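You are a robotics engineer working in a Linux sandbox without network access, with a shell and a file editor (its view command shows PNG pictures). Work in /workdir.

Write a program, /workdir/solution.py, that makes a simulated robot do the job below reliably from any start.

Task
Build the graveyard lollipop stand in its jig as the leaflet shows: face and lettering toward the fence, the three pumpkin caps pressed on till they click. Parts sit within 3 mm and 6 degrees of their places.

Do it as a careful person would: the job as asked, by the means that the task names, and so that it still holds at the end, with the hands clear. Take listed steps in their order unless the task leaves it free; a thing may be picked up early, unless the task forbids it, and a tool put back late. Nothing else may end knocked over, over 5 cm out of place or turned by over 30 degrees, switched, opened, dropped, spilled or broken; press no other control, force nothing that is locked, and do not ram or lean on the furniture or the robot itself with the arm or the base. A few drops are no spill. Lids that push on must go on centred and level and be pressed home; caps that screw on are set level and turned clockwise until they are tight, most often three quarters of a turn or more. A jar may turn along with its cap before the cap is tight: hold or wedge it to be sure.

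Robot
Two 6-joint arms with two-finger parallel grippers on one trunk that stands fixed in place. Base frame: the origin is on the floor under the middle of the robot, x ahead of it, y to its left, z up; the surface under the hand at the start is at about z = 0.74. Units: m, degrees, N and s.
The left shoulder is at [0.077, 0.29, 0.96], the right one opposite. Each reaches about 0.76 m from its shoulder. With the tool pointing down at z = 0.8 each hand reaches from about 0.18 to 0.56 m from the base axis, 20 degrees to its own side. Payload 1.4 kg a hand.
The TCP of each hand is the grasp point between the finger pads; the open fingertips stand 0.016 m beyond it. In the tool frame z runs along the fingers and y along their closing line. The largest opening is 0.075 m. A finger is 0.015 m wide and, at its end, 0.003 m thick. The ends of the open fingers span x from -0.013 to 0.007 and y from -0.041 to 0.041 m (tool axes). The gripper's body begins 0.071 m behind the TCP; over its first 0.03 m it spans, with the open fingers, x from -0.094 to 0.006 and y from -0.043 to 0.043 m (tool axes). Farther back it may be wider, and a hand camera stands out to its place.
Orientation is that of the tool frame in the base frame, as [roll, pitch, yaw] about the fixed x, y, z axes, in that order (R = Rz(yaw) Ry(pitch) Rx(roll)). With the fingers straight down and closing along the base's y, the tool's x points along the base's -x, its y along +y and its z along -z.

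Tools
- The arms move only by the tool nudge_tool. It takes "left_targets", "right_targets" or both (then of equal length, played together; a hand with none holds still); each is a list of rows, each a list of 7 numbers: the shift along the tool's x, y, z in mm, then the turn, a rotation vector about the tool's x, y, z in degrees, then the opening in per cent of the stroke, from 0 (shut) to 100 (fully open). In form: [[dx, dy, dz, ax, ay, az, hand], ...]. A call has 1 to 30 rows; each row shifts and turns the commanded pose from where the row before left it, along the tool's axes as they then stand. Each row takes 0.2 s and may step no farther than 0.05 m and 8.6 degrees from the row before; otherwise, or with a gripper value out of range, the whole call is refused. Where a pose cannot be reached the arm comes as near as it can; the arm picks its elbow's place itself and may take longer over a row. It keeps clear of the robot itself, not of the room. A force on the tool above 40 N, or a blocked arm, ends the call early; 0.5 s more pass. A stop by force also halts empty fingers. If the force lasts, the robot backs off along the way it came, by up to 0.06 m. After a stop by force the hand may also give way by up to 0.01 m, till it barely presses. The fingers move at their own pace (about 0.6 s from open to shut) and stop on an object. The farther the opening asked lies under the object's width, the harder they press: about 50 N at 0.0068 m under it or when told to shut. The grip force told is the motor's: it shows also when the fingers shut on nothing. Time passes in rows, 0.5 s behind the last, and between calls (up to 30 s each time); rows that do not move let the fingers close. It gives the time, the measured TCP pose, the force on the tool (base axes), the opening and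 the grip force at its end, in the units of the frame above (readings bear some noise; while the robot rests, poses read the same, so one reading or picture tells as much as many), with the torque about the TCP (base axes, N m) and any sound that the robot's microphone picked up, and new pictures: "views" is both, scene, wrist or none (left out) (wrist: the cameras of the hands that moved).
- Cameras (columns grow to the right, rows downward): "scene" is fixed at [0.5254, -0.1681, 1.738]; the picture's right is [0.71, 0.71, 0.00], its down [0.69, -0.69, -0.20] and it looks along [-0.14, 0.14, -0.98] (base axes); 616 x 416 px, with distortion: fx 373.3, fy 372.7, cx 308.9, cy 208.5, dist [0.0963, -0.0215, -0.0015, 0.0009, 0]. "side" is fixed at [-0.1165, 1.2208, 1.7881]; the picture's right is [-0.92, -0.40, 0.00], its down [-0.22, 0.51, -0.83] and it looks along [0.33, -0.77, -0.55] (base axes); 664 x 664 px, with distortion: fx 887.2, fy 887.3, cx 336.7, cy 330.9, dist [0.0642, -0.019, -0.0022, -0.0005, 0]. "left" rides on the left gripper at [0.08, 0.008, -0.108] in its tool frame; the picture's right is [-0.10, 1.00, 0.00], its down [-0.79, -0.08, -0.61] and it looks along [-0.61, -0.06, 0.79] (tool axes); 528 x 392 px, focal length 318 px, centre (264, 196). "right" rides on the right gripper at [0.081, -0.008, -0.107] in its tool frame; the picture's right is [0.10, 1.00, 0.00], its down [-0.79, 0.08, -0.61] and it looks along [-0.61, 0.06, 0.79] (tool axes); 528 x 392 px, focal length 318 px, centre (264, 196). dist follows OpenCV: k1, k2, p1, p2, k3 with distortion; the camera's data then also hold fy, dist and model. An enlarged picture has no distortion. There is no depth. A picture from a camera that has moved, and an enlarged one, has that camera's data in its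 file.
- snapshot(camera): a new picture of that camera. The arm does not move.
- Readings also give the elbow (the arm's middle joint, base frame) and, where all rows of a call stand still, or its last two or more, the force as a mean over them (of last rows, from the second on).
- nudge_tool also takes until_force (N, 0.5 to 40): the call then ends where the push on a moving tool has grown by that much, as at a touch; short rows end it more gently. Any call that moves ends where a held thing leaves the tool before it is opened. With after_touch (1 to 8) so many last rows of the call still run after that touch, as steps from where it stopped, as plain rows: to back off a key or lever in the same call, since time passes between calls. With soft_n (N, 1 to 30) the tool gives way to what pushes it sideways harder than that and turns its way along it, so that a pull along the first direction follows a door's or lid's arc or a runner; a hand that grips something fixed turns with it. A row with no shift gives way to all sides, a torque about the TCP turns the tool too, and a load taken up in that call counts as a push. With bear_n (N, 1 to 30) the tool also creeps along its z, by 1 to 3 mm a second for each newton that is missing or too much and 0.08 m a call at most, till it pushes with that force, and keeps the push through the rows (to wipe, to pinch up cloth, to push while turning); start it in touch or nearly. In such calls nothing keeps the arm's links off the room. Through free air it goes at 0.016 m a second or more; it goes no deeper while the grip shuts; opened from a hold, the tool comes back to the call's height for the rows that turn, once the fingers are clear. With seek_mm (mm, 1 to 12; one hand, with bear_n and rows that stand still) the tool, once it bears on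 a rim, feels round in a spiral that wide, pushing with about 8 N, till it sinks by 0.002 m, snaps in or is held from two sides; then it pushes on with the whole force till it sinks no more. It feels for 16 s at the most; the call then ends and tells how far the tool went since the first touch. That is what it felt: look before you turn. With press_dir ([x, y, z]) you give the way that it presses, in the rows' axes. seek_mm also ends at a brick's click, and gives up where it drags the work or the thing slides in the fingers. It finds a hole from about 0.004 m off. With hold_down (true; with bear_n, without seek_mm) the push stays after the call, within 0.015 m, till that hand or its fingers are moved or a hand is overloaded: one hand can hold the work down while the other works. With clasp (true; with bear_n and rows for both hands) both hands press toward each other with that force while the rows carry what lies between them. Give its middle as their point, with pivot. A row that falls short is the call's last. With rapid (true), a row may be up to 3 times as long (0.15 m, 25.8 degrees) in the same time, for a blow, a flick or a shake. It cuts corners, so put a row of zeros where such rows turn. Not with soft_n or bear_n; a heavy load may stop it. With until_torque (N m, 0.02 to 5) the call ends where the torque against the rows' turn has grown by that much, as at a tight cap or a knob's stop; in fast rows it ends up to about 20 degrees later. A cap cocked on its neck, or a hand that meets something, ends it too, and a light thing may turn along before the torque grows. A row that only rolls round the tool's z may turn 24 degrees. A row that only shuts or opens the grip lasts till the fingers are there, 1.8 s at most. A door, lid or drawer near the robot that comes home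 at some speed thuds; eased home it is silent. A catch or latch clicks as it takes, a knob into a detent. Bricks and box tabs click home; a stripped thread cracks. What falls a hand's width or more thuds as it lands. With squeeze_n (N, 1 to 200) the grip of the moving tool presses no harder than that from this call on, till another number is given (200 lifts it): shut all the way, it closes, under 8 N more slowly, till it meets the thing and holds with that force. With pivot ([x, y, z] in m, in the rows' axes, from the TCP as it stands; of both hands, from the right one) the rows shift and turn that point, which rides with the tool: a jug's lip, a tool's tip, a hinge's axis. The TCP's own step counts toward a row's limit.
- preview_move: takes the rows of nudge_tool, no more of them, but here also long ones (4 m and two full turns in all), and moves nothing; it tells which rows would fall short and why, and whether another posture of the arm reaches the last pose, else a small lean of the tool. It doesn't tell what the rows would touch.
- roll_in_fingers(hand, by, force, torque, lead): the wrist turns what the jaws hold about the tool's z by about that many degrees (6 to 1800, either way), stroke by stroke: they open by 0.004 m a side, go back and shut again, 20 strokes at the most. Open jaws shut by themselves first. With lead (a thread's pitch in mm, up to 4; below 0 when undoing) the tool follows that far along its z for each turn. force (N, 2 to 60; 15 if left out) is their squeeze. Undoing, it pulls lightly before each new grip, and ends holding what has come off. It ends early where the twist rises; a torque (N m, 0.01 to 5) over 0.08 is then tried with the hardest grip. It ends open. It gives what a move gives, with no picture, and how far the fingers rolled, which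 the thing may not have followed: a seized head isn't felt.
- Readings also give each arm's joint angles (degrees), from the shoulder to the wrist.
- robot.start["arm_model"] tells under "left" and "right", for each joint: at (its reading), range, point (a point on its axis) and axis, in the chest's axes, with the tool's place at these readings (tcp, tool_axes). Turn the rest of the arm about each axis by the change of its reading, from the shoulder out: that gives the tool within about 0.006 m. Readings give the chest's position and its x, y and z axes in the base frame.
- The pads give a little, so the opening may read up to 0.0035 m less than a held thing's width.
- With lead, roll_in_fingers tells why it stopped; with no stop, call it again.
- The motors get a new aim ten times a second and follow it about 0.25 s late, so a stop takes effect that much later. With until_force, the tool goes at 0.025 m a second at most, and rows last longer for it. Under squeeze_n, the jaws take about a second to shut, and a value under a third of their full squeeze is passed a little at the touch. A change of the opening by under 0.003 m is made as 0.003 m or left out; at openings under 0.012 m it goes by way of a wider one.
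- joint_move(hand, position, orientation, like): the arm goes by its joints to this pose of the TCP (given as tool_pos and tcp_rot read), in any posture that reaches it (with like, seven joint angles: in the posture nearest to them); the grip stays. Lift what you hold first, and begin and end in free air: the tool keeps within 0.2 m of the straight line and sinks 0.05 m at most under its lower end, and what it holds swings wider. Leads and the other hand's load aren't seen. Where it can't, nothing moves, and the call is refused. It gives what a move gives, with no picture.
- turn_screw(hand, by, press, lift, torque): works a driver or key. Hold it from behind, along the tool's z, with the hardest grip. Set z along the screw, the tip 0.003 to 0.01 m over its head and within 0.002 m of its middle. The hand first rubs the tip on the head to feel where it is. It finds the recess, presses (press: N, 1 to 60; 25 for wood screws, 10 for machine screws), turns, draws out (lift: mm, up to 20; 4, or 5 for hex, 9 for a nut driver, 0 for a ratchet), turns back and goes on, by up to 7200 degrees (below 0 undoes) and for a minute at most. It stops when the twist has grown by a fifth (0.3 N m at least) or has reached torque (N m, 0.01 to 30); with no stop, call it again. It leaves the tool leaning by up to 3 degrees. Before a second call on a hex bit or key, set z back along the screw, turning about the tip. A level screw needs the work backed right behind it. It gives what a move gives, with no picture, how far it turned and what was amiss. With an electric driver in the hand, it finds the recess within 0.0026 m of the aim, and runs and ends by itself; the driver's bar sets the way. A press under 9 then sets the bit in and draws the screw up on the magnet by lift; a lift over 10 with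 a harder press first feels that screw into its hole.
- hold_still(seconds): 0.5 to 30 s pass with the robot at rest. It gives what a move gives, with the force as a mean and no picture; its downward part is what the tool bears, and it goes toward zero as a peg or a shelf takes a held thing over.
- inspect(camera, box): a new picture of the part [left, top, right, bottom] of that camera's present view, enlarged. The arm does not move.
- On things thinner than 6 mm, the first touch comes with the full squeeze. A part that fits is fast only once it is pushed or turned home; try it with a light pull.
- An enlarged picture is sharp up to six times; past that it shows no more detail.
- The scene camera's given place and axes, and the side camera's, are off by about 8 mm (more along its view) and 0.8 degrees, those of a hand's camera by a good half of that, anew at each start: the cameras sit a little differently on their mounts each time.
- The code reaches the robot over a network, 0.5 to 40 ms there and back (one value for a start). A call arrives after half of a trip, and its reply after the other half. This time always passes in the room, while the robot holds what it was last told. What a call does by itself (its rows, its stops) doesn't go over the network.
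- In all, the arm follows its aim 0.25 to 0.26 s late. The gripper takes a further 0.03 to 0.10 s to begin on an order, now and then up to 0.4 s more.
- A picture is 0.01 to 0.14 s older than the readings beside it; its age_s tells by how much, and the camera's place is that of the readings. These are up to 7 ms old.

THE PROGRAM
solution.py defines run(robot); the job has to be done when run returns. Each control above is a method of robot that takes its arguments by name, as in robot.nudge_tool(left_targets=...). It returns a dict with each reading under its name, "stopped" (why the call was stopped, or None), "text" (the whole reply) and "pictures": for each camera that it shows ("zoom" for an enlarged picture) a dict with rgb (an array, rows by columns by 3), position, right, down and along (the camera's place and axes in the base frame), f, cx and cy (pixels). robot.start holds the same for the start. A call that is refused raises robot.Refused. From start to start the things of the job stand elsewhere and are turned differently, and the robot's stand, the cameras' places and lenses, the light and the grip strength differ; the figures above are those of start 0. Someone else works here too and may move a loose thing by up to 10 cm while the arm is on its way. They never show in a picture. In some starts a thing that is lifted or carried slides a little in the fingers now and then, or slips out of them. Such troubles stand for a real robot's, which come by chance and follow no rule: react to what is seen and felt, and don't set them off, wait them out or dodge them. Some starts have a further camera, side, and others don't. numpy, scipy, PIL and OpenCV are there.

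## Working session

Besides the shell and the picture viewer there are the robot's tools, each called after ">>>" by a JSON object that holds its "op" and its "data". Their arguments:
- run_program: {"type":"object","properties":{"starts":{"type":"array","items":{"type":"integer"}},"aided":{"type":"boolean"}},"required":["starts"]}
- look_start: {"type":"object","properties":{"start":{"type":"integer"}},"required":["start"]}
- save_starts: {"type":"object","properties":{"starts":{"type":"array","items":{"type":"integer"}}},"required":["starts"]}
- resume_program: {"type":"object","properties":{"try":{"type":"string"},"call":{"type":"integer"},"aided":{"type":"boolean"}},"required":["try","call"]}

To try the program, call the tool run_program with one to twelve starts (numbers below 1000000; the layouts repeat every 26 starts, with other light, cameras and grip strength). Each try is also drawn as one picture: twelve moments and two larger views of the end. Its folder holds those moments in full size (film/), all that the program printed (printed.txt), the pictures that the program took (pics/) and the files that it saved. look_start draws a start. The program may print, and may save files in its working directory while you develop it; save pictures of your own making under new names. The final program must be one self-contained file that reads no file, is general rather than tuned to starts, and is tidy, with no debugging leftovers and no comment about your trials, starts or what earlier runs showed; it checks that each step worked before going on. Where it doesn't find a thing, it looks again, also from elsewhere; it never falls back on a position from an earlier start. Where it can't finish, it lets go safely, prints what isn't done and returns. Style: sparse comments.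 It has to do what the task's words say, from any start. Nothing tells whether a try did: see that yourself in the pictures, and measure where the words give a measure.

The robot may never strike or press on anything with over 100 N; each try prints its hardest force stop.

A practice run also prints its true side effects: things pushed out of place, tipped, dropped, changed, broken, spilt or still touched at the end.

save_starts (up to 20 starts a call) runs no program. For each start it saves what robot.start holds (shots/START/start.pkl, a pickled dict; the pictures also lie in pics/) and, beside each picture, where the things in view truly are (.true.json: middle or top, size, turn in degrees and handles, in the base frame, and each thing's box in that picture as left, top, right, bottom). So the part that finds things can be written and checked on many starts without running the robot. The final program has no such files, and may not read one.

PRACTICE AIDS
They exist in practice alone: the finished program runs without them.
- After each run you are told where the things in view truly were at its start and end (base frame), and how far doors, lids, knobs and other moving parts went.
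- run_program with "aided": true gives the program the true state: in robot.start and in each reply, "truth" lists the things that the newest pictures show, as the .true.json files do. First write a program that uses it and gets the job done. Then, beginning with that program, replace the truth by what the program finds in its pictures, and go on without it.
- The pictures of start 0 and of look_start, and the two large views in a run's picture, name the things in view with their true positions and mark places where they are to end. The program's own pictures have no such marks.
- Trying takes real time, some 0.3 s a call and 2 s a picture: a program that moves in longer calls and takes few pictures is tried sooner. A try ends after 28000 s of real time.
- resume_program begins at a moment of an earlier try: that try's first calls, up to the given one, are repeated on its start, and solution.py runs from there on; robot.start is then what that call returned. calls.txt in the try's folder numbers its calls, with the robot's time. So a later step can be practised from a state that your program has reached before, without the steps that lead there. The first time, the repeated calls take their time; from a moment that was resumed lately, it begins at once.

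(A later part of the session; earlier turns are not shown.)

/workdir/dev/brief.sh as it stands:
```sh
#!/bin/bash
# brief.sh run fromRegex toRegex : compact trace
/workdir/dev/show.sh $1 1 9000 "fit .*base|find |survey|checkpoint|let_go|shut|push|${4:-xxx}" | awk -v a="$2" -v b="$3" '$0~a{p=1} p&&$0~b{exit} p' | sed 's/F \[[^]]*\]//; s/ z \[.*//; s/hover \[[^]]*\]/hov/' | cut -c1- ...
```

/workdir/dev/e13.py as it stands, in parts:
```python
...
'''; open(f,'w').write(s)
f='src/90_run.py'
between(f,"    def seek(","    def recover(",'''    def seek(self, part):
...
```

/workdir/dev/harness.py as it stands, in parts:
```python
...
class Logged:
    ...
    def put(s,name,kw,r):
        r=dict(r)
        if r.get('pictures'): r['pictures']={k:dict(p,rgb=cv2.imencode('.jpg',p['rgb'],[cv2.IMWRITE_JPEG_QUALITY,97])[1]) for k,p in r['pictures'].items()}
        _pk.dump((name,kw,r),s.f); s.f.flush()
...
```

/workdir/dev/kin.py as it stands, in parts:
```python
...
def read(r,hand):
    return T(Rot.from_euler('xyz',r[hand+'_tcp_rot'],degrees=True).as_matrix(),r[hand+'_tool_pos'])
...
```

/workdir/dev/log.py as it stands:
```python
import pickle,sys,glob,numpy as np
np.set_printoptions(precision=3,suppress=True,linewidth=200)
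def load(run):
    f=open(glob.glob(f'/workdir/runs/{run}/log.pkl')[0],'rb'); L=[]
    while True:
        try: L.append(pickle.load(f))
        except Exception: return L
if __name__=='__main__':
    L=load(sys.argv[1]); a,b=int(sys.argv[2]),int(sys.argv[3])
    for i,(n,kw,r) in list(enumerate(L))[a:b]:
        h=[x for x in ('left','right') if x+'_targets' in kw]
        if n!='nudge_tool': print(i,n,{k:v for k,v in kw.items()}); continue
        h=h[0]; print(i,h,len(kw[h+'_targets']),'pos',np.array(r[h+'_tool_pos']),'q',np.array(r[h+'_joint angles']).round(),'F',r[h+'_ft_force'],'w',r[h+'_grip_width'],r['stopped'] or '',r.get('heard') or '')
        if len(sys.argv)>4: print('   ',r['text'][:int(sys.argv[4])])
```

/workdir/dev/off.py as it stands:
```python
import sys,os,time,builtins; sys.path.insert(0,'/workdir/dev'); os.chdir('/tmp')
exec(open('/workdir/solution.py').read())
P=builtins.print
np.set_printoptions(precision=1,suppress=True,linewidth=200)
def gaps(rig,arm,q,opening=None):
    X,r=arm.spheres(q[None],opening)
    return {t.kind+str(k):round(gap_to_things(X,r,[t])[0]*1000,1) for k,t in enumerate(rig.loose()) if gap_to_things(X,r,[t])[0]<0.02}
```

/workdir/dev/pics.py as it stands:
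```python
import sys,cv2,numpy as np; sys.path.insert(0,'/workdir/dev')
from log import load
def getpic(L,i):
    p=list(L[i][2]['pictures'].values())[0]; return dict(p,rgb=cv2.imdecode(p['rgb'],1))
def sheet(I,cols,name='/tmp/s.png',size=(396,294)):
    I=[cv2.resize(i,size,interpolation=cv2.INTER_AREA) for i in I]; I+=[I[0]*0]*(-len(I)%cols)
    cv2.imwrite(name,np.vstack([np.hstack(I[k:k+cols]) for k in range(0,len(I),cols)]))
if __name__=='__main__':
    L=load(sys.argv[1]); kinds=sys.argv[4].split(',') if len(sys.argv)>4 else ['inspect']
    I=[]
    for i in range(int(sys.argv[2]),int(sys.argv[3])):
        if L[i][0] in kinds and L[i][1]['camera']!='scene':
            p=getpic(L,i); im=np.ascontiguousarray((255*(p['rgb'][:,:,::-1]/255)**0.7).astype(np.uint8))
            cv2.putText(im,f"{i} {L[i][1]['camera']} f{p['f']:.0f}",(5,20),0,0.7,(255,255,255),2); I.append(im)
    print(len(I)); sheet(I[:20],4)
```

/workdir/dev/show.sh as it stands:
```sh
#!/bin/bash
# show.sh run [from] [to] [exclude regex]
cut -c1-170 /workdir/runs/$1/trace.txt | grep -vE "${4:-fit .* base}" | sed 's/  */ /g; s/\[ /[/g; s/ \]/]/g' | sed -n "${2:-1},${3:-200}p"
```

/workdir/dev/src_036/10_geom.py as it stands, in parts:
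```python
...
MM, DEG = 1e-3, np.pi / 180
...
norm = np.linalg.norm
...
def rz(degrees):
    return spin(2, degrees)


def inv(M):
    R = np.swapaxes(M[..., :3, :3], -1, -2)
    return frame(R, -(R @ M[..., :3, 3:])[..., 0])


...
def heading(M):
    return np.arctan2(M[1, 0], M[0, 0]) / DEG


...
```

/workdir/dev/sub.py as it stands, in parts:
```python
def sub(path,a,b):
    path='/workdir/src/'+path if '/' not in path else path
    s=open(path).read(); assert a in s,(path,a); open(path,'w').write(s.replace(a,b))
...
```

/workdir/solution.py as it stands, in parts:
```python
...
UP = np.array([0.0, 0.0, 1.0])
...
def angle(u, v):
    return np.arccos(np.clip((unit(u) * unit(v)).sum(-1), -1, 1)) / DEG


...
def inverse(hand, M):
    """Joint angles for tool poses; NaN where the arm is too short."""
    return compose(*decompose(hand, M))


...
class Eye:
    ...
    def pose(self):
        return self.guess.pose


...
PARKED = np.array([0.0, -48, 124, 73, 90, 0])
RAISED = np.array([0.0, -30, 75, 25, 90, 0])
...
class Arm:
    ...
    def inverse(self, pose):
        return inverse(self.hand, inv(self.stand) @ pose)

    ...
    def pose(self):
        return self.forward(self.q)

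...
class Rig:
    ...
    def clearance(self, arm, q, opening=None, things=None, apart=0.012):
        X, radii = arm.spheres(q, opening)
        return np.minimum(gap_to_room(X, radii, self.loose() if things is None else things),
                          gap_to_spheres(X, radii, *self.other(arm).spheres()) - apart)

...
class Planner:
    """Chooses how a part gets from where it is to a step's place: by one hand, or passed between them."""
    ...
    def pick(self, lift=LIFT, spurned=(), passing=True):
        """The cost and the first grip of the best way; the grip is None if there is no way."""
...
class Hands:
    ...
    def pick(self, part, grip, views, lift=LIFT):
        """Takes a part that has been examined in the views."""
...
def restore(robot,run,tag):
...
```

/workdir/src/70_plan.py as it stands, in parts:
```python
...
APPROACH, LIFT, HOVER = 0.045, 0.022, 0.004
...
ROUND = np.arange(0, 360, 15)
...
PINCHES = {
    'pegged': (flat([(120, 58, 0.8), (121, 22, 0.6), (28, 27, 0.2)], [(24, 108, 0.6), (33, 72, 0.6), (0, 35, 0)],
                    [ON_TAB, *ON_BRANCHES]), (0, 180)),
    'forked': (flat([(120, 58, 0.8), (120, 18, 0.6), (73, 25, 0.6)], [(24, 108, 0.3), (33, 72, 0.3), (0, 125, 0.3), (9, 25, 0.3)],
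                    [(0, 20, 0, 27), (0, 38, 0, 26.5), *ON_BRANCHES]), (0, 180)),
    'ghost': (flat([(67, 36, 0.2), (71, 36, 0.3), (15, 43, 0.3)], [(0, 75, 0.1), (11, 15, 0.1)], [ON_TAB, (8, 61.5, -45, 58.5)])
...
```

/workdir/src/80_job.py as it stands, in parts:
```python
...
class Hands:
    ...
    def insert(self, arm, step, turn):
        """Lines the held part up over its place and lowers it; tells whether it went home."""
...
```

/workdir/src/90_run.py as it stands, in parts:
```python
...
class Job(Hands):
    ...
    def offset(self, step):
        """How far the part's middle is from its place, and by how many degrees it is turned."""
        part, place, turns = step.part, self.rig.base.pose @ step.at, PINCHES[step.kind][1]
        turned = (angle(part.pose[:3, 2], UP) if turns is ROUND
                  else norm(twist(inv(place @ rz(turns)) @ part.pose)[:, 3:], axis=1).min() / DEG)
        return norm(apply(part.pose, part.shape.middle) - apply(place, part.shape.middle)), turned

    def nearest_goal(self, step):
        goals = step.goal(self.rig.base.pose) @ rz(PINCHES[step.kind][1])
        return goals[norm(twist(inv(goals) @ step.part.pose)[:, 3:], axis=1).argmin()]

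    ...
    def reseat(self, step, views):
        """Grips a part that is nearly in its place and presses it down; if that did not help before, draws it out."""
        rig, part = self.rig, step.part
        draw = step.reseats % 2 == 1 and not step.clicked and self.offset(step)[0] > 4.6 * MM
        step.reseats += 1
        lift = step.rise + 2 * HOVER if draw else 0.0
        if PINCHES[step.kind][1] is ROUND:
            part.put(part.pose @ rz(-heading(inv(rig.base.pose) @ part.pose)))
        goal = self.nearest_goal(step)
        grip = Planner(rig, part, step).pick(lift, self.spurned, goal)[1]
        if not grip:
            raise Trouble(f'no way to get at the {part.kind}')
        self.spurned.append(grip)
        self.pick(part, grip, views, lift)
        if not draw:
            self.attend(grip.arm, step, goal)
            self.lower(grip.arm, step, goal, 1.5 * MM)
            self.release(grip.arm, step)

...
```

```bash
cd /workdir && cat > /tmp/p2.py <<'EOF'
import sys; sys.path.insert(0,'dev')
from sub import sub
sub('src/90_run.py','''        draw = step.reseats % 2 == 1 and not step.clicked and self.offset(step)[0] > 4.6 * MM
        step.reseats += 1
        lift = step.rise + 2 * HOVER if draw else 0.0
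        if PINCHES[step.kind][1] is ROUND:
            part.put(part.pose @ rz(-heading(inv(rig.base.pose) @ part.pose)))
        goal = self.nearest_goal(step)
''','''        if PINCHES[step.kind][1] is ROUND:
            part.put(part.pose @ rz(-heading(inv(rig.base.pose) @ part.pose)))
        goal = self.nearest_goal(step)
        draw = step.reseats % 2 == 1 and not step.clicked and norm((part.pose - goal)[:3, 3]) > 3.5 * MM
        step.reseats += 1
        lift = step.rise + 2 * HOVER if draw else 0.0
''')
EOF
python3 /tmp/p2.py && ./build.sh dev/trace.py dev/harness.py && cat /tmp/smoke.py && python3 /tmp/smoke.py 2>&1 | tail -8; cat dev/harness.py | head -60
```

```text
2972 solution.py
exec(open('/workdir/dev/rep.py').read())
print('ok')
ok
import pickle as _pk, time as _tm, traceback as _tb
CAP=4500
class Logged:
    def __init__(s,robot):
        s._r=robot; s.start=robot.start; s.Refused=robot.Refused; s.n=0; s.f=open('log.pkl','wb'); s.t0=_tm.time(); s.wait=0; s.put('start',{},robot.start)
    def put(s,name,kw,r):
        r=dict(r)
        if r.get('pictures'): r['pictures']={k:dict(p,rgb=cv2.imencode('.jpg',p['rgb'],[cv2.IMWRITE_JPEG_QUALITY,97])[1]) for k,p in r['pictures'].items()}
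        _pk.dump((name,kw,r),s.f); s.f.flush()
    def __getattr__(s,name):
        def call(**kw):
            if s.n>CAP: raise SystemError('call cap')
            t=_tm.time(); r=getattr(s._r,name)(**kw); s.wait+=_tm.time()-t; s.n+=1; s.put(name,kw,r); s.last=r; return r
        return call
class _P(_pk.Pickler):
    def persistent_id(s,o):
        if isinstance(o,Logged): return ('robot',)
        if isinstance(o,Evidence): return ('none',)
        if isinstance(o,np.ndarray) and o.dtype==np.uint8 and o.ndim==3: return ('jpg',cv2.imencode('.jpg',o,[cv2.IMWRITE_JPEG_QUALITY,93])[1].tobytes())
        if isinstance(o,Shape):
            for k,v in SHAPES.items():
                if v is o: return ('shape',k)
        if isinstance(o,type) and globals().get(o.__name__) is o: return ('class',o.__name__)
class _U(_pk.Unpickler):
    def persistent_load(s,p): return None if p[0]=='none' else cv2.imdecode(np.frombuffer(p[1],np.uint8),1) if p[0]=='jpg' else s.robot if p[0]=='robot' else SHAPES[p[1]] if p[0]=='shape' else globals()[p[1]]
def checkpoint(job,tag):
    with open(f'state_{tag}.pkl','wb') as f: _P(f).dump((job.rig.robot.n,job))
    print(f'  checkpoint {tag} call {job.rig.robot.n}')
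def restore(robot,run,tag):
    import glob
    u=_U(open(glob.glob(f'/workdir/runs/{run}/state_{tag}.pkl')[0],'rb')); u.robot=robot; n,job=u.load()
    for a in job.rig.arms: a.sent=getattr(a,'sent',a.aim)
    for s in job.steps: s.doubted=False
    for t in job.rig.things: t.past=getattr(t,'past',None); t.evidence=None
    job.survey.latest=getattr(job.survey,'latest',None)
    if robot is not None:
        robot.n=n; was=[a.reading for a in job.rig.arms]; job.rig.note(robot.start); print('restored',[round(norm((a.reading-w)[:3,3])*1000,2) for a,w in zip(job.rig.arms,was)])
    return job
_run=run
def run(robot):
    np.set_printoptions(precision=3,suppress=True,linewidth=200)
    L=Logged(robot)
    try: _run(L)
    except Exception: print('Traceback',_tb.format_exc()[-350:])
    print('calls',L.n,'real',round(_tm.time()-L.t0),'in calls',round(L.wait))
```

```bash
cd /workdir && cat > /tmp/b2.py <<'EOF'
exec(open('/workdir/dev/rep.py').read())
import time
job=restore(None,'036_start31','12')
rig=job.rig
for k in (2,3,4):
    step=job.steps[k]; part=step.part
    part.put(part.pose @ rz(-heading(inv(rig.base.pose) @ part.pose)))
    goal=job.nearest_goal(step); t=time.time()
    c,g=Planner(rig,part,step).pick(0.0,(),goal)
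    P(step.kind,round(c,2),g.arm.hand,g.width,round(angle((part.pose@g.pose)[:3,2],-UP)),g.arm.inverse(goal@g.pose).round(),round(time.time()-t,1))
for a in rig.arms: P(rig.clearance(a,np.array([PARKED,RAISED])))
EOF
python3 /tmp/b2.py; python3 -m pyflakes solution.py 2>&1 | head
```

```text
yellow 1.17 left 0.026000000000000002 26 [ 18.  51.  72.  31.  87. 106.] 2.5
purple 4.47 right 0.026000000000000002 37 [ 34.  63.  48.  31.  87. -46.] 2.9
red 1.84 left 0.026000000000000002 48 [ 22.  65.  47.  33.  51. -41.] 3.8
[0.025 0.025]
[0.025 0.025]
python3.13: No module named pyflakes
```

>>> {"op": "run_program", "data": {"starts": [34,62,41,53,54,56]}}

```text
start 34: the program ran to its end; ended at 3198 s after 2191 calls; force stops 0; side effects: none; picture: runs/037_start34/film.png
truly, at the start (base frame, m): pegged tree half middle [0.551, -0.314, 0.816], turned -100.0 degrees; forked tree half middle [0.618, -0.326, 0.817], turned -100.0 degrees; round gravestone middle [0.406, -0.329, 0.782], turned -100.0 degrees; cross gravestone middle [0.475, -0.341, 0.788], turned -100.0 degrees; pointed gravestone middle [0.42, -0.25, 0.786], turned -100.0 degrees; plywood ghost middle [0.489, -0.263, 0.796], turned -100.0 degrees; fence post middle [0.323, -0.031, 0.768], turned 158.0 degrees; fence post middle [0.372, 0.045, 0.768], turned -68.0 degrees; fence post middle [0.46, 0.081, 0.768], turned 7.0 degrees; fence rail middle [0.443, -0.064, 0.756], turned -73.0 degrees; yellow ball lollipop middle [0.321, 0.185, 0.748], turned 66.0 degrees; purple ball lollipop middle [0.717, -0.001, 0.748], turned 161.0 degrees; red ball lollipop middle [0.716, 0.126, 0.748], turned -172.0 degrees; pumpkin cap middle [0.479, 0.274, 0.771], turned -90.0 degrees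; pumpkin cap middle [0.544, 0.274, 0.771], turned -90.0 degrees; pumpkin cap middle [0.609, 0.274, 0.771], turned -90.0 degrees
truly, at the end (base frame, m): pegged tree half middle [0.621, -0.125, 0.824], turned -90.0 degrees; forked tree half middle [0.621, -0.125, 0.839], turned 0.0 degrees; round gravestone middle [0.6, 0.063, 0.79], turned -91.0 degrees; cross gravestone middle [0.599, 0.005, 0.796], turned -91.0 degrees; pointed gravestone middle [0.6, -0.053, 0.794], turned -90.0 degrees; plywood ghost middle [0.651, -0.053, 0.804], turned -90.0 degrees; fence post middle [0.549, -0.14, 0.781], turned 56.0 degrees; fence post middle [0.55, 0.071, 0.781], turned -123.0 degrees; fence post middle [0.55, -0.035, 0.781], turned -12.0 degrees; fence rail middle [0.549, -0.034, 0.794], turned -90.0 degrees; yellow ball lollipop middle [0.654, 0.078, 0.799], turned 89.0 degrees; purple ball lollipop middle [0.651, 0.039, 0.799], turned 106.0 degrees; red ball lollipop middle [0.649, 0.0, 0.799], turned 43.0 degrees; pumpkin cap middle [0.55, 0.071, 0.811], turned 111.0 degrees; pumpkin cap middle [0.55, -0.035, 0.811], turned -174.0 degrees; pumpkin cap middle [0.549, -0.14, 0.811], turned -32.0 degrees
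out of reach
The stand is built.
calls 2191 real 3397 in calls 2546

start 62: the program ran to its end; ended at 2956 s after 2135 calls; force stops 0; side effects: none; picture: runs/037_start62/film.png
truly, at the start (base frame, m): pegged tree half middle [0.479, -0.4, 0.816], turned -96.0 degrees; forked tree half middle [0.547, -0.406, 0.817], turned -96.0 degrees; round gravestone middle [0.336, -0.425, 0.782], turned -96.0 degrees; cross gravestone middle [0.405, -0.432, 0.788], turned -96.0 degrees; pointed gravestone middle [0.344, -0.346, 0.786], turned -96.0 degrees; plywood ghost middle [0.413, -0.353, 0.796], turned -96.0 degrees; fence post middle [0.589, 0.026, 0.768], turned 167.0 degrees; fence post middle [0.43, 0.013, 0.768], turned 172.0 degrees; fence post middle [0.678, -0.065, 0.768], turned 15.0 degrees; fence rail middle [0.417, -0.166, 0.756], turned -78.0 degrees; yellow ball lollipop middle [0.313, -0.012, 0.748], turned -98.0 degrees; purple ball lollipop middle [0.365, 0.086, 0.748], turned 9.0 degrees; red ball lollipop middle [0.373, -0.227, 0.748], turned 144.0 degrees; pumpkin cap middle [0.509, 0.181, 0.771], turned -88.0 degrees; pumpkin cap middle [0.574, 0.183, 0.771], turned -88.0 degrees; pumpkin cap middle [0.639, 0.185, 0.771], turned -88.0 degrees
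truly, at the end (base frame, m): pegged tree half middle [0.572, -0.224, 0.824], turned 90.0 degrees; forked tree half middle [0.572, -0.225, 0.839], turned 0.0 degrees; round gravestone middle [0.549, -0.037, 0.79], turned -90.0 degrees; cross gravestone middle [0.549, -0.095, 0.796], turned -90.0 degrees; pointed gravestone middle [0.549, -0.153, 0.794], turned -90.0 degrees; plywood ghost middle [0.601, -0.152, 0.804], turned -90.0 degrees; fence post middle [0.499, -0.03, 0.781], turned -140.0 degrees; fence post middle [0.5, -0.135, 0.781], turned -34.0 degrees; fence post middle [0.499, -0.24, 0.781], turned 73.0 degrees; fence rail middle [0.499, -0.135, 0.794], turned -90.0 degrees; yellow ball lollipop middle [0.601, -0.023, 0.799], turned -76.0 degrees; purple ball lollipop middle [0.601, -0.058, 0.799], turned -14.0 degrees; red ball lollipop middle [0.598, -0.099, 0.799], turned -165.0 degrees; pumpkin cap middle [0.499, -0.24, 0.811], turned 54.0 degrees; pumpkin cap middle [0.499, -0.03, 0.811], turned 97.0 degrees; pumpkin cap middle [0.5, -0.135, 0.811], turned -163.0 degrees
out of reach
The stand is built.
calls 2135 real 3141 in calls 2343

start 41: the program ran to its end; ended at 6812 s after 4501 calls; force stops 0; side effects: none; picture: runs/037_start41/film.png
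truly, at the start (base frame, m): pegged tree half middle [0.548, -0.383, 0.816], turned -102.0 degrees; forked tree half middle [0.615, -0.398, 0.817], turned -102.0 degrees; round gravestone middle [0.403, -0.393, 0.782], turned -102.0 degrees; cross gravestone middle [0.472, -0.408, 0.788], turned -102.0 degrees; pointed gravestone middle [0.42, -0.315, 0.786], turned -102.0 degrees; plywood ghost middle [0.488, -0.33, 0.796], turned -102.0 degrees; fence post middle [0.357, 0.297, 0.768], turned -43.0 degrees; fence post middle [0.361, 0.259, 0.768], turned -97.0 degrees; fence post middle [0.695, -0.105, 0.768], turned -119.0 degrees; fence rail middle [0.433, -0.108, 0.756], turned -91.0 degrees; yellow ball lollipop middle [0.331, 0.017, 0.748], turned 30.0 degrees; purple ball lollipop middle [0.718, 0.141, 0.748], turned 172.0 degrees; red ball lollipop middle [0.39, 0.076, 0.748], turned -179.0 degrees; pumpkin cap middle [0.445, 0.203, 0.771], turned -85.0 degrees; pumpkin cap middle [0.51, 0.208, 0.771], turned -85.0 degrees; pumpkin cap middle [0.575, 0.213, 0.771], turned -85.0 degrees
truly, at the end (base frame, m): pegged tree half middle [0.572, -0.175, 0.824], turned -90.0 degrees; forked tree half middle [0.572, -0.175, 0.839], turned 0.0 degrees; round gravestone middle [0.55, 0.013, 0.79], turned -90.0 degrees; cross gravestone middle [0.549, -0.044, 0.796], turned -90.0 degrees; pointed gravestone middle [0.55, -0.103, 0.794], turned -90.0 degrees; plywood ghost middle [0.601, -0.102, 0.804], turned -89.0 degrees; fence post middle [0.357, 0.297, 0.768], turned -43.0 degrees; fence post middle [0.5, -0.086, 0.781], turned -124.0 degrees; fence post middle [0.499, 0.02, 0.781], turned 125.0 degrees; fence rail middle [0.5, -0.086, 0.796], turned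 90.0 degrees; yellow ball lollipop middle [0.604, 0.027, 0.799], turned 76.0 degrees; purple ball lollipop middle [0.604, -0.011, 0.799], turned 80.0 degrees; red ball lollipop middle [0.602, -0.051, 0.799], turned 75.0 degrees; pumpkin cap middle [0.498, -0.203, 0.789], turned -114.0 degrees; pumpkin cap middle [0.51, 0.208, 0.771], turned -85.0 degrees; pumpkin cap middle [0.575, 0.213, 0.771], turned -85.0 degrees
out of reach
out of reach
the post is not where it seemed to be
the post is not where it seemed to be
the post is nowhere to be seen
the post is not where it seemed to be
the post is not where it was
the post is not where it was
Traceback                  ~~~~~~~~~^^^^^^^^^^^^^^^^^^^^^^^^^^^
  File "solution.py", line 1118, in call
    return getattr(self.robot, tool)(**arguments)
           ~~~~~~~~~~~~~~~~~~~~~~~~~^^^^^^^^^^^^^
  File "solution.py", line 2939, in call
    if s.n>CAP: raise SystemError('call cap')
                ^^^^^^^^^^^^^^^^^^^^^^^^^^^^^
SystemError: call cap

calls 4501 real 7228 in calls 5731

start 53: the program ran to its end; ended at 3497 s after 2436 calls; force stops 0; side effects: none; picture: runs/037_start53/film.png
truly, at the start (base frame, m): pegged tree half middle [0.452, -0.39, 0.816], turned -87.0 degrees; forked tree half middle [0.52, -0.386, 0.817], turned -87.0 degrees; round gravestone middle [0.314, -0.439, 0.782], turned -87.0 degrees; cross gravestone middle [0.384, -0.434, 0.788], turned -87.0 degrees; pointed gravestone middle [0.31, -0.359, 0.786], turned -87.0 degrees; plywood ghost middle [0.379, -0.355, 0.796], turned -87.0 degrees; fence post middle [0.269, -0.121, 0.768], turned -66.0 degrees; fence post middle [0.603, -0.067, 0.768], turned -179.0 degrees; fence post middle [0.624, -0.156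, 0.768], turned 122.0 degrees; fence rail middle [0.349, -0.167, 0.756], turned -76.0 degrees; yellow ball lollipop middle [0.613, 0.104, 0.748], turned -101.0 degrees; purple ball lollipop middle [0.25, 0.193, 0.748], turned 70.0 degrees; red ball lollipop middle [0.337, 0.003, 0.748], turned 98.0 degrees; pumpkin cap middle [0.379, 0.174, 0.771], turned -90.0 degrees; pumpkin cap middle [0.444, 0.174, 0.771], turned -90.0 degrees; pumpkin cap middle [0.509, 0.174, 0.771], turned -90.0 degrees
truly, at the end (base frame, m): pegged tree half middle [0.522, -0.225, 0.824], turned 90.0 degrees; forked tree half middle [0.522, -0.226, 0.839], turned 0.0 degrees; round gravestone middle [0.5, -0.037, 0.79], turned -90.0 degrees; cross gravestone middle [0.499, -0.095, 0.796], turned -90.0 degrees; pointed gravestone middle [0.5, -0.152, 0.794], turned -90.0 degrees; plywood ghost middle [0.551, -0.153, 0.804], turned -90.0 degrees; fence post middle [0.449, -0.24, 0.781], turned 147.0 degrees; fence post middle [0.449, -0.135, 0.781], turned 33.0 degrees; fence post middle [0.45, -0.03, 0.781], turned 101.0 degrees; fence rail middle [0.45, -0.135, 0.794], turned -90.0 degrees; yellow ball lollipop middle [0.552, -0.022, 0.799], turned 104.0 degrees; purple ball lollipop middle [0.55, -0.063, 0.799], turned 75.0 degrees; red ball lollipop middle [0.552, -0.098, 0.8], turned 76.0 degrees; pumpkin cap middle [0.449, -0.24, 0.811], turned 14.0 degrees; pumpkin cap middle [0.45, -0.03, 0.811], turned 148.0 degrees; pumpkin cap middle [0.449, -0.135, 0.811], turned -164.0 degrees
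out of reach
The stand is built.
calls 2436 real 3778 in calls 2876

start 54: the program ran to its end; ended at 3125 s after 2161 calls; force stops 0; side effects: none; picture: runs/037_start54/film.png
truly, at the start (base frame, m): pegged tree half middle [0.565, -0.381, 0.816], turned -93.0 degrees; forked tree half middle [0.633, -0.384, 0.817], turned -93.0 degrees; round gravestone middle [0.423, -0.414, 0.782], turned -93.0 degrees; cross gravestone middle [0.493, -0.417, 0.788], turned -93.0 degrees; pointed gravestone middle [0.427, -0.334, 0.786], turned -93.0 degrees; plywood ghost middle [0.497, -0.338, 0.796], turned -93.0 degrees; fence post middle [0.638, 0.163, 0.768], turned -25.0 degrees; fence post middle [0.727, 0.242, 0.768], turned 159.0 degrees; fence post middle [0.681, 0.228, 0.768], turned 67.0 degrees; fence rail middle [0.428, -0.106, 0.756], turned -94.0 degrees; yellow ball lollipop middle [0.684, 0.075, 0.748], turned -36.0 degrees; purple ball lollipop middle [0.315, 0.151, 0.748], turned -125.0 degrees; red ball lollipop middle [0.369, -0.221, 0.748], turned -178.0 degrees; pumpkin cap middle [0.429, 0.224, 0.771], turned -90.0 degrees; pumpkin cap middle [0.494, 0.224, 0.771], turned -90.0 degrees; pumpkin cap middle [0.559, 0.224, 0.771], turned -90.0 degrees
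truly, at the end (base frame, m): pegged tree half middle [0.571, -0.175, 0.824], turned 90.0 degrees; forked tree half middle [0.571, -0.175, 0.839], turned 1.0 degrees; round gravestone middle [0.549, 0.013, 0.79], turned -91.0 degrees; cross gravestone middle [0.549, -0.044, 0.796], turned -90.0 degrees; pointed gravestone middle [0.549, -0.103, 0.794], turned -90.0 degrees; plywood ghost middle [0.601, -0.103, 0.804], turned -90.0 degrees; fence post middle [0.499, -0.189, 0.781], turned -58.0 degrees; fence post middle [0.499, 0.021, 0.781], turned 124.0 degrees; fence post middle [0.499, -0.084, 0.781], turned 7.0 degrees; fence rail middle [0.499, -0.084, 0.794], turned -90.0 degrees; yellow ball lollipop middle [0.599, 0.028, 0.799], turned -75.0 degrees; purple ball lollipop middle [0.604, -0.013, 0.799], turned -104.0 degrees; red ball lollipop middle [0.602, -0.048, 0.8], turned 118.0 degrees; pumpkin cap middle [0.499, -0.189, 0.811], turned -67.0 degrees; pumpkin cap middle [0.499, -0.084, 0.811], turned -120.0 degrees; pumpkin cap middle [0.499, 0.021, 0.811], turned -106.0 degrees
The stand is built.
calls 2161 real 3348 in calls 2482

start 56: the program ran to its end; ended at 4199 s after 3042 calls; force stops 0; side effects: none; picture: runs/037_start56/film.png
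truly, at the start (base frame, m): pegged tree half middle [0.616, -0.364, 0.816], turned -93.0 degrees; forked tree half middle [0.684, -0.367, 0.817], turned -93.0 degrees; round gravestone middle [0.475, -0.397, 0.782], turned -93.0 degrees; cross gravestone middle [0.545, -0.4, 0.788], turned -93.0 degrees; pointed gravestone middle [0.478, -0.317, 0.786], turned -93.0 degrees; plywood ghost middle [0.548, -0.321, 0.796], turned -93.0 degrees; fence post middle [0.42, -0.113, 0.768], turned 100.0 degrees; fence post middle [0.369, -0.055, 0.768], turned -16.0 degrees; fence post middle [0.736, 0.014, 0.768], turned -140.0 degrees; fence rail middle [0.48, -0.094, 0.756], turned -88.0 degrees; yellow ball lollipop middle [0.332, 0.049, 0.748], turned 67.0 degrees; purple ball lollipop middle [0.761, 0.187, 0.748], turned 40.0 degrees; red ball lollipop middle [0.429, 0.037, 0.748], turned -146.0 degrees; pumpkin cap middle [0.479, 0.224, 0.771], turned -90.0 degrees; pumpkin cap middle [0.544, 0.224, 0.771], turned -90.0 degrees; pumpkin cap middle [0.609, 0.224, 0.771], turned -90.0 degrees
truly, at the end (base frame, m): pegged tree half middle [0.622, -0.175, 0.824], turned -90.0 degrees; forked tree half middle [0.622, -0.176, 0.839], turned 0.0 degrees; round gravestone middle [0.599, 0.013, 0.79], turned -90.0 degrees; cross gravestone middle [0.6, -0.045, 0.796], turned -90.0 degrees; pointed gravestone middle [0.6, -0.103, 0.794], turned -90.0 degrees; plywood ghost middle [0.652, -0.103, 0.804], turned -90.0 degrees; fence post middle [0.549, -0.19, 0.781], turned 35.0 degrees; fence post middle [0.55, -0.085, 0.781], turned -79.0 degrees; fence post middle [0.549, 0.02, 0.781], turned 14.0 degrees; fence rail middle [0.549, -0.085, 0.794], turned -90.0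 degrees; yellow ball lollipop middle [0.653, 0.03, 0.799], turned 46.0 degrees; purple ball lollipop middle [0.649, -0.014, 0.799], turned 79.0 degrees; red ball lollipop middle [0.654, -0.048, 0.799], turned 56.0 degrees; pumpkin cap middle [0.549, -0.19, 0.811], turned -112.0 degrees; pumpkin cap middle [0.55, -0.085, 0.811], turned 66.0 degrees; pumpkin cap middle [0.549, 0.02, 0.811], turned 113.0 degrees
The stand is built.
calls 3042 real 4371 in calls 3426
```

```bash
cd /workdir && dev/brief.sh 037_start41 "STEP 9" "STEP 13" "lower|circle" | cut -c1-190 | head -120
```

```text
 STEP 9 post
 [1369] examine post [-190. 344. -3.] tilt 0
236:po.91 237:po.92 238:po.33 239:po.35 240:po.31  result 471.6 [-136.5 451.3 -13.2] lean -0.0 -0.3 yaw -0
 [1379] pick right post w15 play 14 tilt 50 at [0. 0. 17.]
241:po.91 242:po.91  [1402] insert right tilt 50 at [-0. -1. 18.]
245:po.86  hov [-2.8 -2.7 27.3 0.3 0. 0.1]  w 13.6 
248:po.89  hov [0.8 -0.3 18.3 0.1 -0. -0.4]  w 13.6 
251:po.92  result 0.4 [0.3 0.2 -0.] lean -0.0 0.2 yaw -15
 STEP 10 post
 [1467] examine post [-284. -1. -2.] tilt 8
253:po.96 254:po.93 255:po.80 256:po.36 257:po.93 258:po.95 259:po.35 260:po.31 261:po.27  result 233.4 [-233. -1.7 -13.7] lean 0.2 0.1 yaw -0
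 [1480] pick right post w15 play 14 tilt 0 at [0. 0. 17.]
262:po.92 263:po.94  [1498] insert right tilt 0 at [-1. 0. 17.]
266:po.92  hov [-0. -0.5 32.2 -0.2 -0. -0.1]  w 13.3 
269:po.87  hov [0.4 0.7 17.9 0. -0.2 0.]  w 13.3 
272:po.91  result 0.2 [0.2 -0.1 -0.1] lean -0.0 -0.1 yaw 120
 STEP 11 post
 [1552] seek 
274:po.66 275:po.79 276:po.51 277:po.65 278:po.68 279:po.73  [1560] examine post [-71. 4. 25.] tilt 0
280:po.57 281:po.65 282:po.28 283:po.33 284:po.23  result 103.5 [-9.5 -102.6 12.5] lean -5.4 1.5 yaw 16
 [1573] pick right post w15 play 14 tilt 66 at [4. -2. 15.]
285:po.58 286:po.86  [1595] insert right tilt 60 at [3. -2. 14.]
289:po.88  hov [3.4 -3. 30.2 0.6 1.1 -0.4]  w 13.6 
292:po.90  hov [-0.7 1.3 16.7 0.1 0.4 -0.]  w 13.6 
295:po.90  hov [0.2 -2. 18.8 -0.1 -0.1 -0.5]  w 13.6 
298:po.88  hov [-0.3 -0.8 18. -0.2 0.2 -0.4]  w 13.6 
301:po.94  result 0.4 [-0.3 0.2 0.2] lean -0.0 0.1 yaw 60
 STEP 12 rail
 [1664] review 
304:fo.94  result 0.9 [-1.1 -0.7 0.3] lean 0.6 -0.1 yaw -0
305:ye.96  result 2.8 [-0.3 1.3 0.5] lean 3.4 -0.9 yaw -1
306:pu.92  result 2.5 [-1.2 0.9 0.6] lean 4.1 -0.7 yaw -133
307:re.94  result 3.7 [0.7 0.3 0.5] lean -3.6 -3.3 yaw -0
308:gh.84  result 0.7 [0.4 0.7 -0.1] lean -0.2 -0.1 yaw 1
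309:ro.99  result 0.2 [-0. -0. -0.2] lean 0.0 -0.0 yaw -1
310:po.85  result 0.6 [0.4 -0.1 0.5] lean -0.1 0.5 yaw 0
311:cr.95  result 0.2 [0.2 0. -0.1] lean -0.0 0.2 yaw -0
312:po.92  result 0.5 [0.3 0.3 0.2] lean 0.1 -0.1 yaw -15
313:po.09 314:po.90  result 0.3 [-0.2 -0.1 0.1] lean 0.0 0.1 yaw 61
 [1699] confirm 
 [1699] examine purple [55. 74. 70.] tilt 4
315:pu.98  result 1.7 [-2.2 0.1 0.6] lean 4.3 0.3 yaw -132
 [1723] examine purple [54. 75. 70.] tilt 4
317:pu.94  result 1.8 [-1.9 0.5 0.5] lean 4.0 0.0 yaw -132
 [1737] reseat 
 [1737] pick right purple w26 play 14 tilt 29 at [2. 2. 86.]
318:pu.95 319:pu.94 320:pu.87 out of reach
 [1756] recover 
 [1767] examine purple [56. 73. 70.] tilt 6
322:pu.98  result 1.7 [-2. 0.4 0.4] lean 4.0 0.3 yaw -0
 [1782] reseat 
 [1782] pick right purple w26 play 14 tilt 29 at [2. 2. 86.]
323:pu.93 324:pu.96 325:pu.89 out of reach
 [1795] recover 
 [1806] examine purple [57. 73. 70.] tilt 6
327:pu.95  result 2.2 [-1.2 0.4 0.3] lean 3.7 0.2 yaw 0
 [1821] confirm 
 [1821] examine red [45. 31. 70.] tilt 5
328:re.90  result 3.9 [0. 1.1 0.8] lean -3.7 -3.5 yaw 0
 [1845] examine red [44. 32. 70.] tilt 5
330:re.93  result 4.2 [-0.4 1.1 1.] lean -3.5 -3.5 yaw 0
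 [1858] reseat 
 [1858] pick right red w26 play 14 tilt 31 at [2. 1. 86.]
331:re.94 332:re.93 335:re.93  plumb [0.3 0. -0.5] [0.8 0.1 0.5 0.1 -0.3 -0.4]  w 25.7 
338:re.94  result 2.7 [0.8 0.3 0.6] lean -0.5 -3.2 yaw -0
 [1900] confirm 
 [1900] examine post [-52. -0. 11.] tilt 0
339:po.31 the post is not where it seemed to be
 [1913] recover 
 fallen post 0.02
 [1926] seek 
341:po.75 342:po.46 343:po.35 344:po.37 345:po.37 346:po.32 347:po.48 348:po.45 349:po.34 350:po.23 351:po.19 352:po.36 353:po.42 354:po.64 355:po.41 356:po.36 357:po.24 358:po.27 359:po.42 
371:po.93 372:po.80 373:po.75 374:po.81 375:po.79 the post is not where it seemed to be
 [1965] recover 
 fallen post 0.02
 [1977] seek 
377:po.55 378:po.65 379:po.62 380:po.45 381:po.51 382:po.50 383:po.65 384:po.75 385:po.65 386:po.63 387:po.71 388:po.62 389:po.55 390:po.43 391:po.46 392:po.53 393:po.47 394:po.32 395:po.38 
 [2067] recover 
 [2082] examine post [-52. 0. 11.] tilt 0
463:po.18 the post is not where it seemed to be
 [2094] recover 
 fallen post 0.02
 [2103] seek 
465:po.67 466:po.56 467:po.32 468:po.55 469:po.62 470:po.27  [2107] examine post [-55. -99. 25.] tilt 0
471:po.82 472:po.79 473:po.46 474:po.54 475:po.29  result 87.2 [-27.4 -67.5 -0.4] lean -0.7 -57.3 yaw 1
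 rough (0.014,) 2.0
 [2117] pick right post w15 play 14 tilt 34 at [-3. -2. 12.]
476:po.47 477:po.39 the post is not where it was
 [2122] recover 
 fallen post 0.02
 [2131] seek 
479:po.58 480:po.55 481:po.41 482:po.45 483:po.29 484:po.33 485:po.56 486:po.43 487:po.41 488:po.00 489:po.51 490:po.43 491:po.58 492:po.61 493:po.48 494:po.53 495:po.61 496:po.27 497:po.34 
516:po.54 517:po.63 518:po.23 519:po.42 520:po.41  result 114.5 [4.2 112.5 13.5] lean 2.1 4.7 yaw 15
 [2175] pick right post w15 play 14 tilt 55 at [3. 3. 15.]
521:po.36 the post is not where it was
 [2183] recover 
 fallen post 0.02
 [2193] seek 
523:po.46 524:po.65 525:po.41 526:po.53 527:po.36 528:po.40 529:po.27  [2207] examine post [-58. -97. 25.] tilt 0
530:po.84 531:po.84 532:po.47 533:po.39 534:po.36 the post is not where it seemed to be
 [2217] recover 
 fallen post 0.02
 [2229] seek 
536:po.70 537:po.00 538:po.39 539:po.37 540:po.32 541:po.63 542:po.58 543:po.34 544:po.30 545:po.36 546:po.26  [2238] examine post [-65. -103. 25.] tilt 0
547:po.64 548:po.64 549:po.46 550:po.43 551:po.29  result 105.8 [-5.7 -105. 12.4] lean -4.8 0.6 yaw 15
 [2249] pick right post w15 play 14 tilt 65 at [4. -1. 15.]
552:po.70 553:po.89  [2267] insert right tilt 60 at [4. -1. 15.]
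556:po.90  hov [2.9 -1.8 29.5 0.8 1.4 -0.]  w 13.6 
559:po.92  hov [0.6 1. 19.5 -0.3 0.6 0.3]  w 13.6 
562:po.93  result 0.5 [0.2 0.4 0.2] lean 0.0 -0.0 yaw 15
 [2325] examine rail [-119. -23. -12.] tilt 1
564:ra.95 565:ra.87 566:ra.93 567:ra.86 568:ra.85  result 80.5 [-67.3 -21.7 -38.7] lean 1.7 0.0 yaw 180
 [2337] pick right rail w20 play 14 tilt 10 at [-0. 0. 4.]
569:ra.00 570:ra.97  [2355] insert right tilt 10 at [0. 0. 3.]
573:po.19 574:po.99 575:po.95 576:ra.98  hov [0.2 0.2 34.1 0.1 1.2 -0.1]  w 19.5 
579:po.00 580:po.99 581:po.00 582:ra.97  hov [-0.9 -0.5 24.3 -0.1 0.3 0.1]  w 19.5 
585:po.53 586:po.97 587:po.87 588:ra.96  result 0.7 [-0.1 -0.7 -0.] lean -0.6 0.0 yaw 180
```

```bash
cd /workdir && cat src/65_survey.py
```

```text
# ------------------------------------------------------------------ survey

BENCH = (-0.37, 0.24), (-0.42, 0.37)
UPRIGHT, ON_BACK, ON_FRONT = np.eye(4), ry(90), ry(-90)

# Per kind: its most telling material, how high that sits on it (mm), and the ways in which it comes to rest.
LOOKS = {
    'pegged': ('bark', 35, [UPRIGHT, ON_BACK]), 'forked': ('bark', 90, [UPRIGHT, ON_BACK]),
    'ghost': ('white', 40, [UPRIGHT, ON_BACK, ON_FRONT]), 'cross': ('stone', 49, [UPRIGHT, ON_BACK]),
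    'round': ('stone', 30, [UPRIGHT, ON_BACK]), 'pointed': ('stone', 30, [UPRIGHT, ON_BACK]),
    'post': ('black', 11, [UPRIGHT, ON_BACK]), 'rail': ('black', 4.5, [UPRIGHT, ON_BACK]),
    'cap': ('orange', 9, [UPRIGHT, ON_BACK, ry(145)]), 'leaflet': ('paper', 20, [ry(28.7)]),
    'rack': ('pine', 0, [UPRIGHT]), 'tray': ('pine', 0, [UPRIGHT]),
    **{colour: (colour, 90, [ry(83)]) for colour in STICK_HOLES},
}


def mosaic(robot, wide, X, zoom=3):
    """One sharp picture, pieced together from enlargements, of the part of the scene view that shows the points X."""
    uv = wide.project(X)
    uv = uv[wide.shows(uv, 0)]
    low, high = np.floor(uv.min(0)), np.ceil(uv.max(0))
    size = tuple(int(v) for v in zoom * (high - low))
    f, centre = zoom * wide.f, zoom * (wide.centre - low)

    def paste(picture, canvas):
        k = f / picture['f']
        corner = centre - 0.5 - k * (np.array([picture['cx'], picture['cy']]) - 0.5)
        return cv2.warpAffine(picture['rgb'], np.c_[k * np.eye(2), corner], size, canvas, cv2.INTER_LINEAR,
                              cv2.BORDER_TRANSPARENT)

    canvas = paste(wide.picture, np.zeros((*size[::-1], 3), np.uint8))
    tile = wide.size / zoom
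    rows = np.floor((uv[:, 1] - low[1]) / (tile[1] - 6))
    for row in np.unique(rows):
        u = uv[rows == row, 0]
        for left in np.arange(u.min(), u.max() + 1, tile[0] - 6):
            corner = np.clip((left - 3, low[1] + row * (tile[1] - 6) - 3), 0, wide.size - tile)
            box = [int(v) for v in (*corner, *(corner + tile))]
            canvas = paste(robot.inspect(camera='scene', box=box)['pictures']['zoom'], canvas)
    return View({'rgb': canvas, 'f': f, 'cx': centre[0], 'cy': centre[1]}, wide.eye)


def anchor(kind):
    return np.array([0, 0, LOOKS[kind][1] * MM])


def rested(kind, turn):
    """The pose, so turned, in which a thing stands on the level zero with its anchor over the origin."""
    pose = turn @ frame(None, -anchor(kind))
    return shift(z=-apply(pose, np.vstack(SHAPES[kind].corners))[:, 2].min()) @ pose


def ground_level(X, supports, inset=0.0):
    """Height of the bench, or of the flat-topped things on it, under the points."""
    level = np.full(X.shape[:-1], TABLE_Z)
    for thing in supports:
        over = (np.abs(apply(inv(thing.pose), X)[..., :2]) < thing.shape.high[:2] - inset).all(-1)
        level[over] = np.maximum(level[over], thing.pose[2, 3])
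    return level


def draped(kind, pose, supports):
    """A lying pose, tilted onto whatever it would cut through."""
    a, b = grid(np.arange(-40, 41, 4), np.arange(-40, 41, 4))
    about = frame(None, apply(pose, anchor(kind)))
    poses = about @ rx(a) @ ry(b) @ inv(about) @ pose
    X = apply(poses, SKINS[kind][::2])
    lift = (ground_level(X, supports, 0.002) - X[..., 2]).max(1)
    if pose[2, 2] > 0.7 or lift[len(a) // 2] < 0.003:
        return pose
    k = (lift + 0.1 * MM * np.hypot(a, b)).argmin()
    return shift(z=lift[k]) @ poses[k]


def likely_poses(thing, view, spots, blockers, turns, yaws=None, count=6):
    """The best few resting poses for a thing, by a sweep over the spots (points on what it may lie on)."""
    kind, shape, material = thing.kind, thing.shape, LOOKS[thing.kind][0]
    size = norm(np.vstack(shape.corners) - anchor(kind), axis=1).max()
    origin, found = view.eye.pose[:3, 3], []
    view.colours.clear()
    for turn in turns:
        rest = rested(kind, turn)
        X = spots + apply(rest, anchor(kind))
        uv = view.project(X)
        ij = np.clip(uv, 0, view.size - 1).astype(int)
        fitting = view.colour(material, 2)[ij[:, 1], ij[:, 0]] * view.shows(uv)
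        keep = np.argsort(-fitting)[:6000]
        keep = keep[fitting[keep] > (0.25 if material != 'pine' else -1)]
        keep = keep[~hidden(origin, X[keep], [*blockers, *view.eye.blockers])]
        cells = np.floor(spots[keep, :2] / 0.16) @ (1, 100)
        period = 360 / len(PINCHES[kind][1]) if kind in PINCHES and turn is UPRIGHT else 360
        for cell in np.unique(cells):
            at = spots[keep[cells == cell]]
            middle = at[norm(at - at.mean(0), axis=1).argmin()]
            blur = (3 if size < 0.04 else 6) * max(1, round(view.f * MM / norm(middle - origin)))
            for yaw in np.arange(0, period, max(5, 0.008 / size / DEG)) if yaws is None else yaws:
                outline = Outline(shape, frame(None, middle) @ rz(yaw) @ rest, view, (), 60, 300)
                if len(outline):
                    poses = frame(None, at) @ rz(yaw) @ rest
                    score = outline.score(poses, blur) / len(outline)
                    found += [(score[k], poses[k]) for k in np.argsort(-score)[:4]]
    best = []
    for _, pose in sorted(found, key=lambda entry: -entry[0])[:400]:
        corners = apply(pose, box_points(shape.low, shape.high))
        if all(norm(corners - other, axis=1).max() > 0.008 + size / 5 for _, other in best):
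            best.append((pose, corners))
    return [pose for pose, _ in best[:count]]


def best_fit(thing, poses, views, blockers, mm=(3, 3, 1), degrees=(1.5, 1.5, 3)):
    """The fit, begun at one of the poses, that agrees best with the views; None if there is no fair one."""
    spot, material = anchor(thing.kind), LOOKS[thing.kind][0]

    def fair(fit):
        X = np.vstack([spot, facets(thing.kind)[0]])
        taken = (shape.distance(apply(inv(pose) @ fit.pose, X), shape.materials == material) < 1 * MM for shape, pose in blockers)
        return fit.support > 0.5 and fit.points > 20 and not any(inside[0] or inside.mean() > 0.3 for inside in taken)

    def merit(fit):
        return fit.merit * (0.85 if thing.kind == 'cap' and not thing.handled and fit.pose[2, 2] < 0.9 else 1)

    fits = [Fit(thing.shape, Guess(pose, mm, degrees, frame(None, apply(pose, spot))), views, blockers) for pose in poses]
    return max(filter(fair, fits), key=merit, default=None)


class Survey:
    """Keeps track of the things on the bench with the scene camera."""

    AREAS = {'leaflet': ((0.06, 0.28), (-0.22, 0.22)), 'rack': ((-0.28, 0.14), (-0.38, -0.16)),
             'tray': ((-0.28, 0.18), (0.14, 0.36))}

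    def __init__(self, rig, parts, camera, balance):
        self.rig, self.parts, self.camera, self.balance = rig, parts, camera, balance
        self.holders = {kind: Thing(kind) for kind in self.AREAS}
        self.blocks = Thing('blocks')
        self.phantoms, self.latest = [], None
        for part in parts:
            part.racked = part.kind in RACK_PLACES
        rig.things += [*self.holders.values(), self.blocks, *parts]

    def view(self):
        """The whole bench, with the camera's pose tied to the base."""
        rig = self.rig
        picture = straightened(rig.robot.snapshot(camera='scene')['pictures']['scene'])
        eye = Eye(Guess(self.camera, (3, 3, 8), 0.6), self.balance, rig.hands())
        view = mosaic(rig.robot, View(picture, eye), self.spots(*BENCH, 0.02))
        if sight(eye, rig.base.shape, rig.base.pose, [view], rig.blockers(rig.base)):
            self.camera = eye.pose
        self.latest = view.raw, view.centre
        return view

    def supports(self):
        return [thing for thing in self.rig.loose() if thing.kind in ('base', 'rack', 'tray')]

    def spots(self, xs, ys, step, supports=()):
        """A grid, given in the base's frame, on the bench and the supports."""
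        x, y = grid(np.arange(*xs, step), np.arange(*ys, step))
        X = apply(self.rig.base.pose, np.c_[x, y, 0 * x])
        return np.c_[X[:, :2], ground_level(X, supports)]

    def confirm(self, thing, view):
        """Marks a thing as lost if the view shows that it has left its place."""
        if not thing.lost:
            guess = Guess(thing.pose, 1.5, 1.0, frame(None, apply(thing.pose, thing.shape.middle)))
            fit = Fit(thing.shape, guess, [view], self.rig.blockers(thing))
            moved = norm(apply(fit.pose, thing.shape.middle) - guess.about[:3, 3]) > 0.005
            thing.lost = fit.points > 20 and (fit.support < 0.4 or moved)

    def find_holder(self, holder, view):
        racked = [part for part in self.parts if part.racked and holder.kind == 'rack']
        pieces = [(material, apply(pose, corners) / MM)
                  for shape, pose in [(holder.shape, np.eye(4))] + [(part.shape, RACK_PLACES[part.kind]) for part in racked]
                  for material, corners in zip(shape.materials, shape.corners)]
        loaded = Thing(holder.kind, shape=Shape(pieces, floor=-1)) if racked else holder
        blockers = self.rig.blockers(holder, *racked)
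        poses = likely_poses(loaded, view, self.spots(*self.AREAS[holder.kind], 0.006), blockers, LOOKS[holder.kind][2],
                             np.arange(-36, 37, 3), 4)
        fit = best_fit(loaded, poses, [view], blockers, (3, 3, 0.5), (0.3, 0.3, 3))
        if fit:
            holder.put(fit.pose)
            for part in racked:
                part.put(fit.pose @ RACK_PLACES[part.kind])
        elif holder.pose is not None:
            holder.lost = False

    def find(self, part, view):
        """Searches a view for a part."""
        spots, turns = self.spots(*BENCH, 0.003, self.supports()), LOOKS[part.kind][2]
        blocked = part.kind == 'rail' and not part.handled
        if blocked:
            spots[:, 2] = TABLE_Z - self.blocks.shape.low[2]
        blockers = self.rig.blockers(self.blocks)
        poses = likely_poses(part, view, spots, blockers, turns[:1] if part.kind in ('cap', 'rail') else turns)
        poses = [draped(part.kind, pose, self.supports()) for pose in poses
                 if all(kind != part.kind or norm(apply(pose, anchor(kind)) - at) > 0.01 for kind, at in self.phantoms)]
        fit = best_fit(part, poses, [view], blockers)
        self.trace(part, fit)
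        if fit and fit.merit > 0.42:
            part.put(fit.pose)
            part.racked, part.evidence = False, None
            if blocked:
                self.blocks.put(fit.pose)

    def solids(self, but):
        return [(part.shape, part.pose) for part in self.parts if not part.lost and part is not but]

    def find_fallen(self, part, view):
        """Searches for a part where the scene has changed since it was taken up."""
        picture, pose = part.past
        changed = np.maximum(changes(view, *picture), silhouettes(view, [(part.shape, pose)]))
        evidence = Evidence(part.kind, view, self.solids(part), changed)
        spots = self.spots(*BENCH, 0.004) + 0.025 * UP
        votes = np.maximum(evidence.votes[LOOKS[part.kind][0]], 0)
        votes = cv2.GaussianBlur(votes, (0, 0), 0.4 * part.shape.radius * view.f / norm(view.eye.pose[:3, 3] - spots[0]))
        votes = sample(votes, view.project(spots)[:, None])[:, 0]
        for kind, at in self.phantoms:
            votes[(kind == part.kind) & (norm(spots - at, axis=1) < 0.05)] /= 2
        poses, score = tumbled_poses(part.kind, spots[votes.argmax()], [evidence], 1)
        print('    fallen', part.kind, round(score, 2))  # dev
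        if score > 0.06:
            part.put(poses[0])
            part.evidence = evidence

    def trace(self, *what):
        pass

    def update(self, view, wanted):
        """Checks the holders and the wanted parts, and searches for those that are not where they were."""
        for thing in [*self.holders.values(), *wanted]:
            self.confirm(thing, view)
        racked = [part for part in wanted if part.racked]
        self.holders['rack'].lost |= bool(racked) and all(part.lost for part in racked)
        for holder in self.holders.values():
            if holder.lost:
                self.find_holder(holder, view)
                for part in racked:
                    self.confirm(part, view)
        for part in sorted(wanted, key=lambda part: -part.shape.radius):
            if part.lost and part.past:
                self.find_fallen(part, view)
            if part.lost:
                self.find(part, view)
        view.colours.clear()
```

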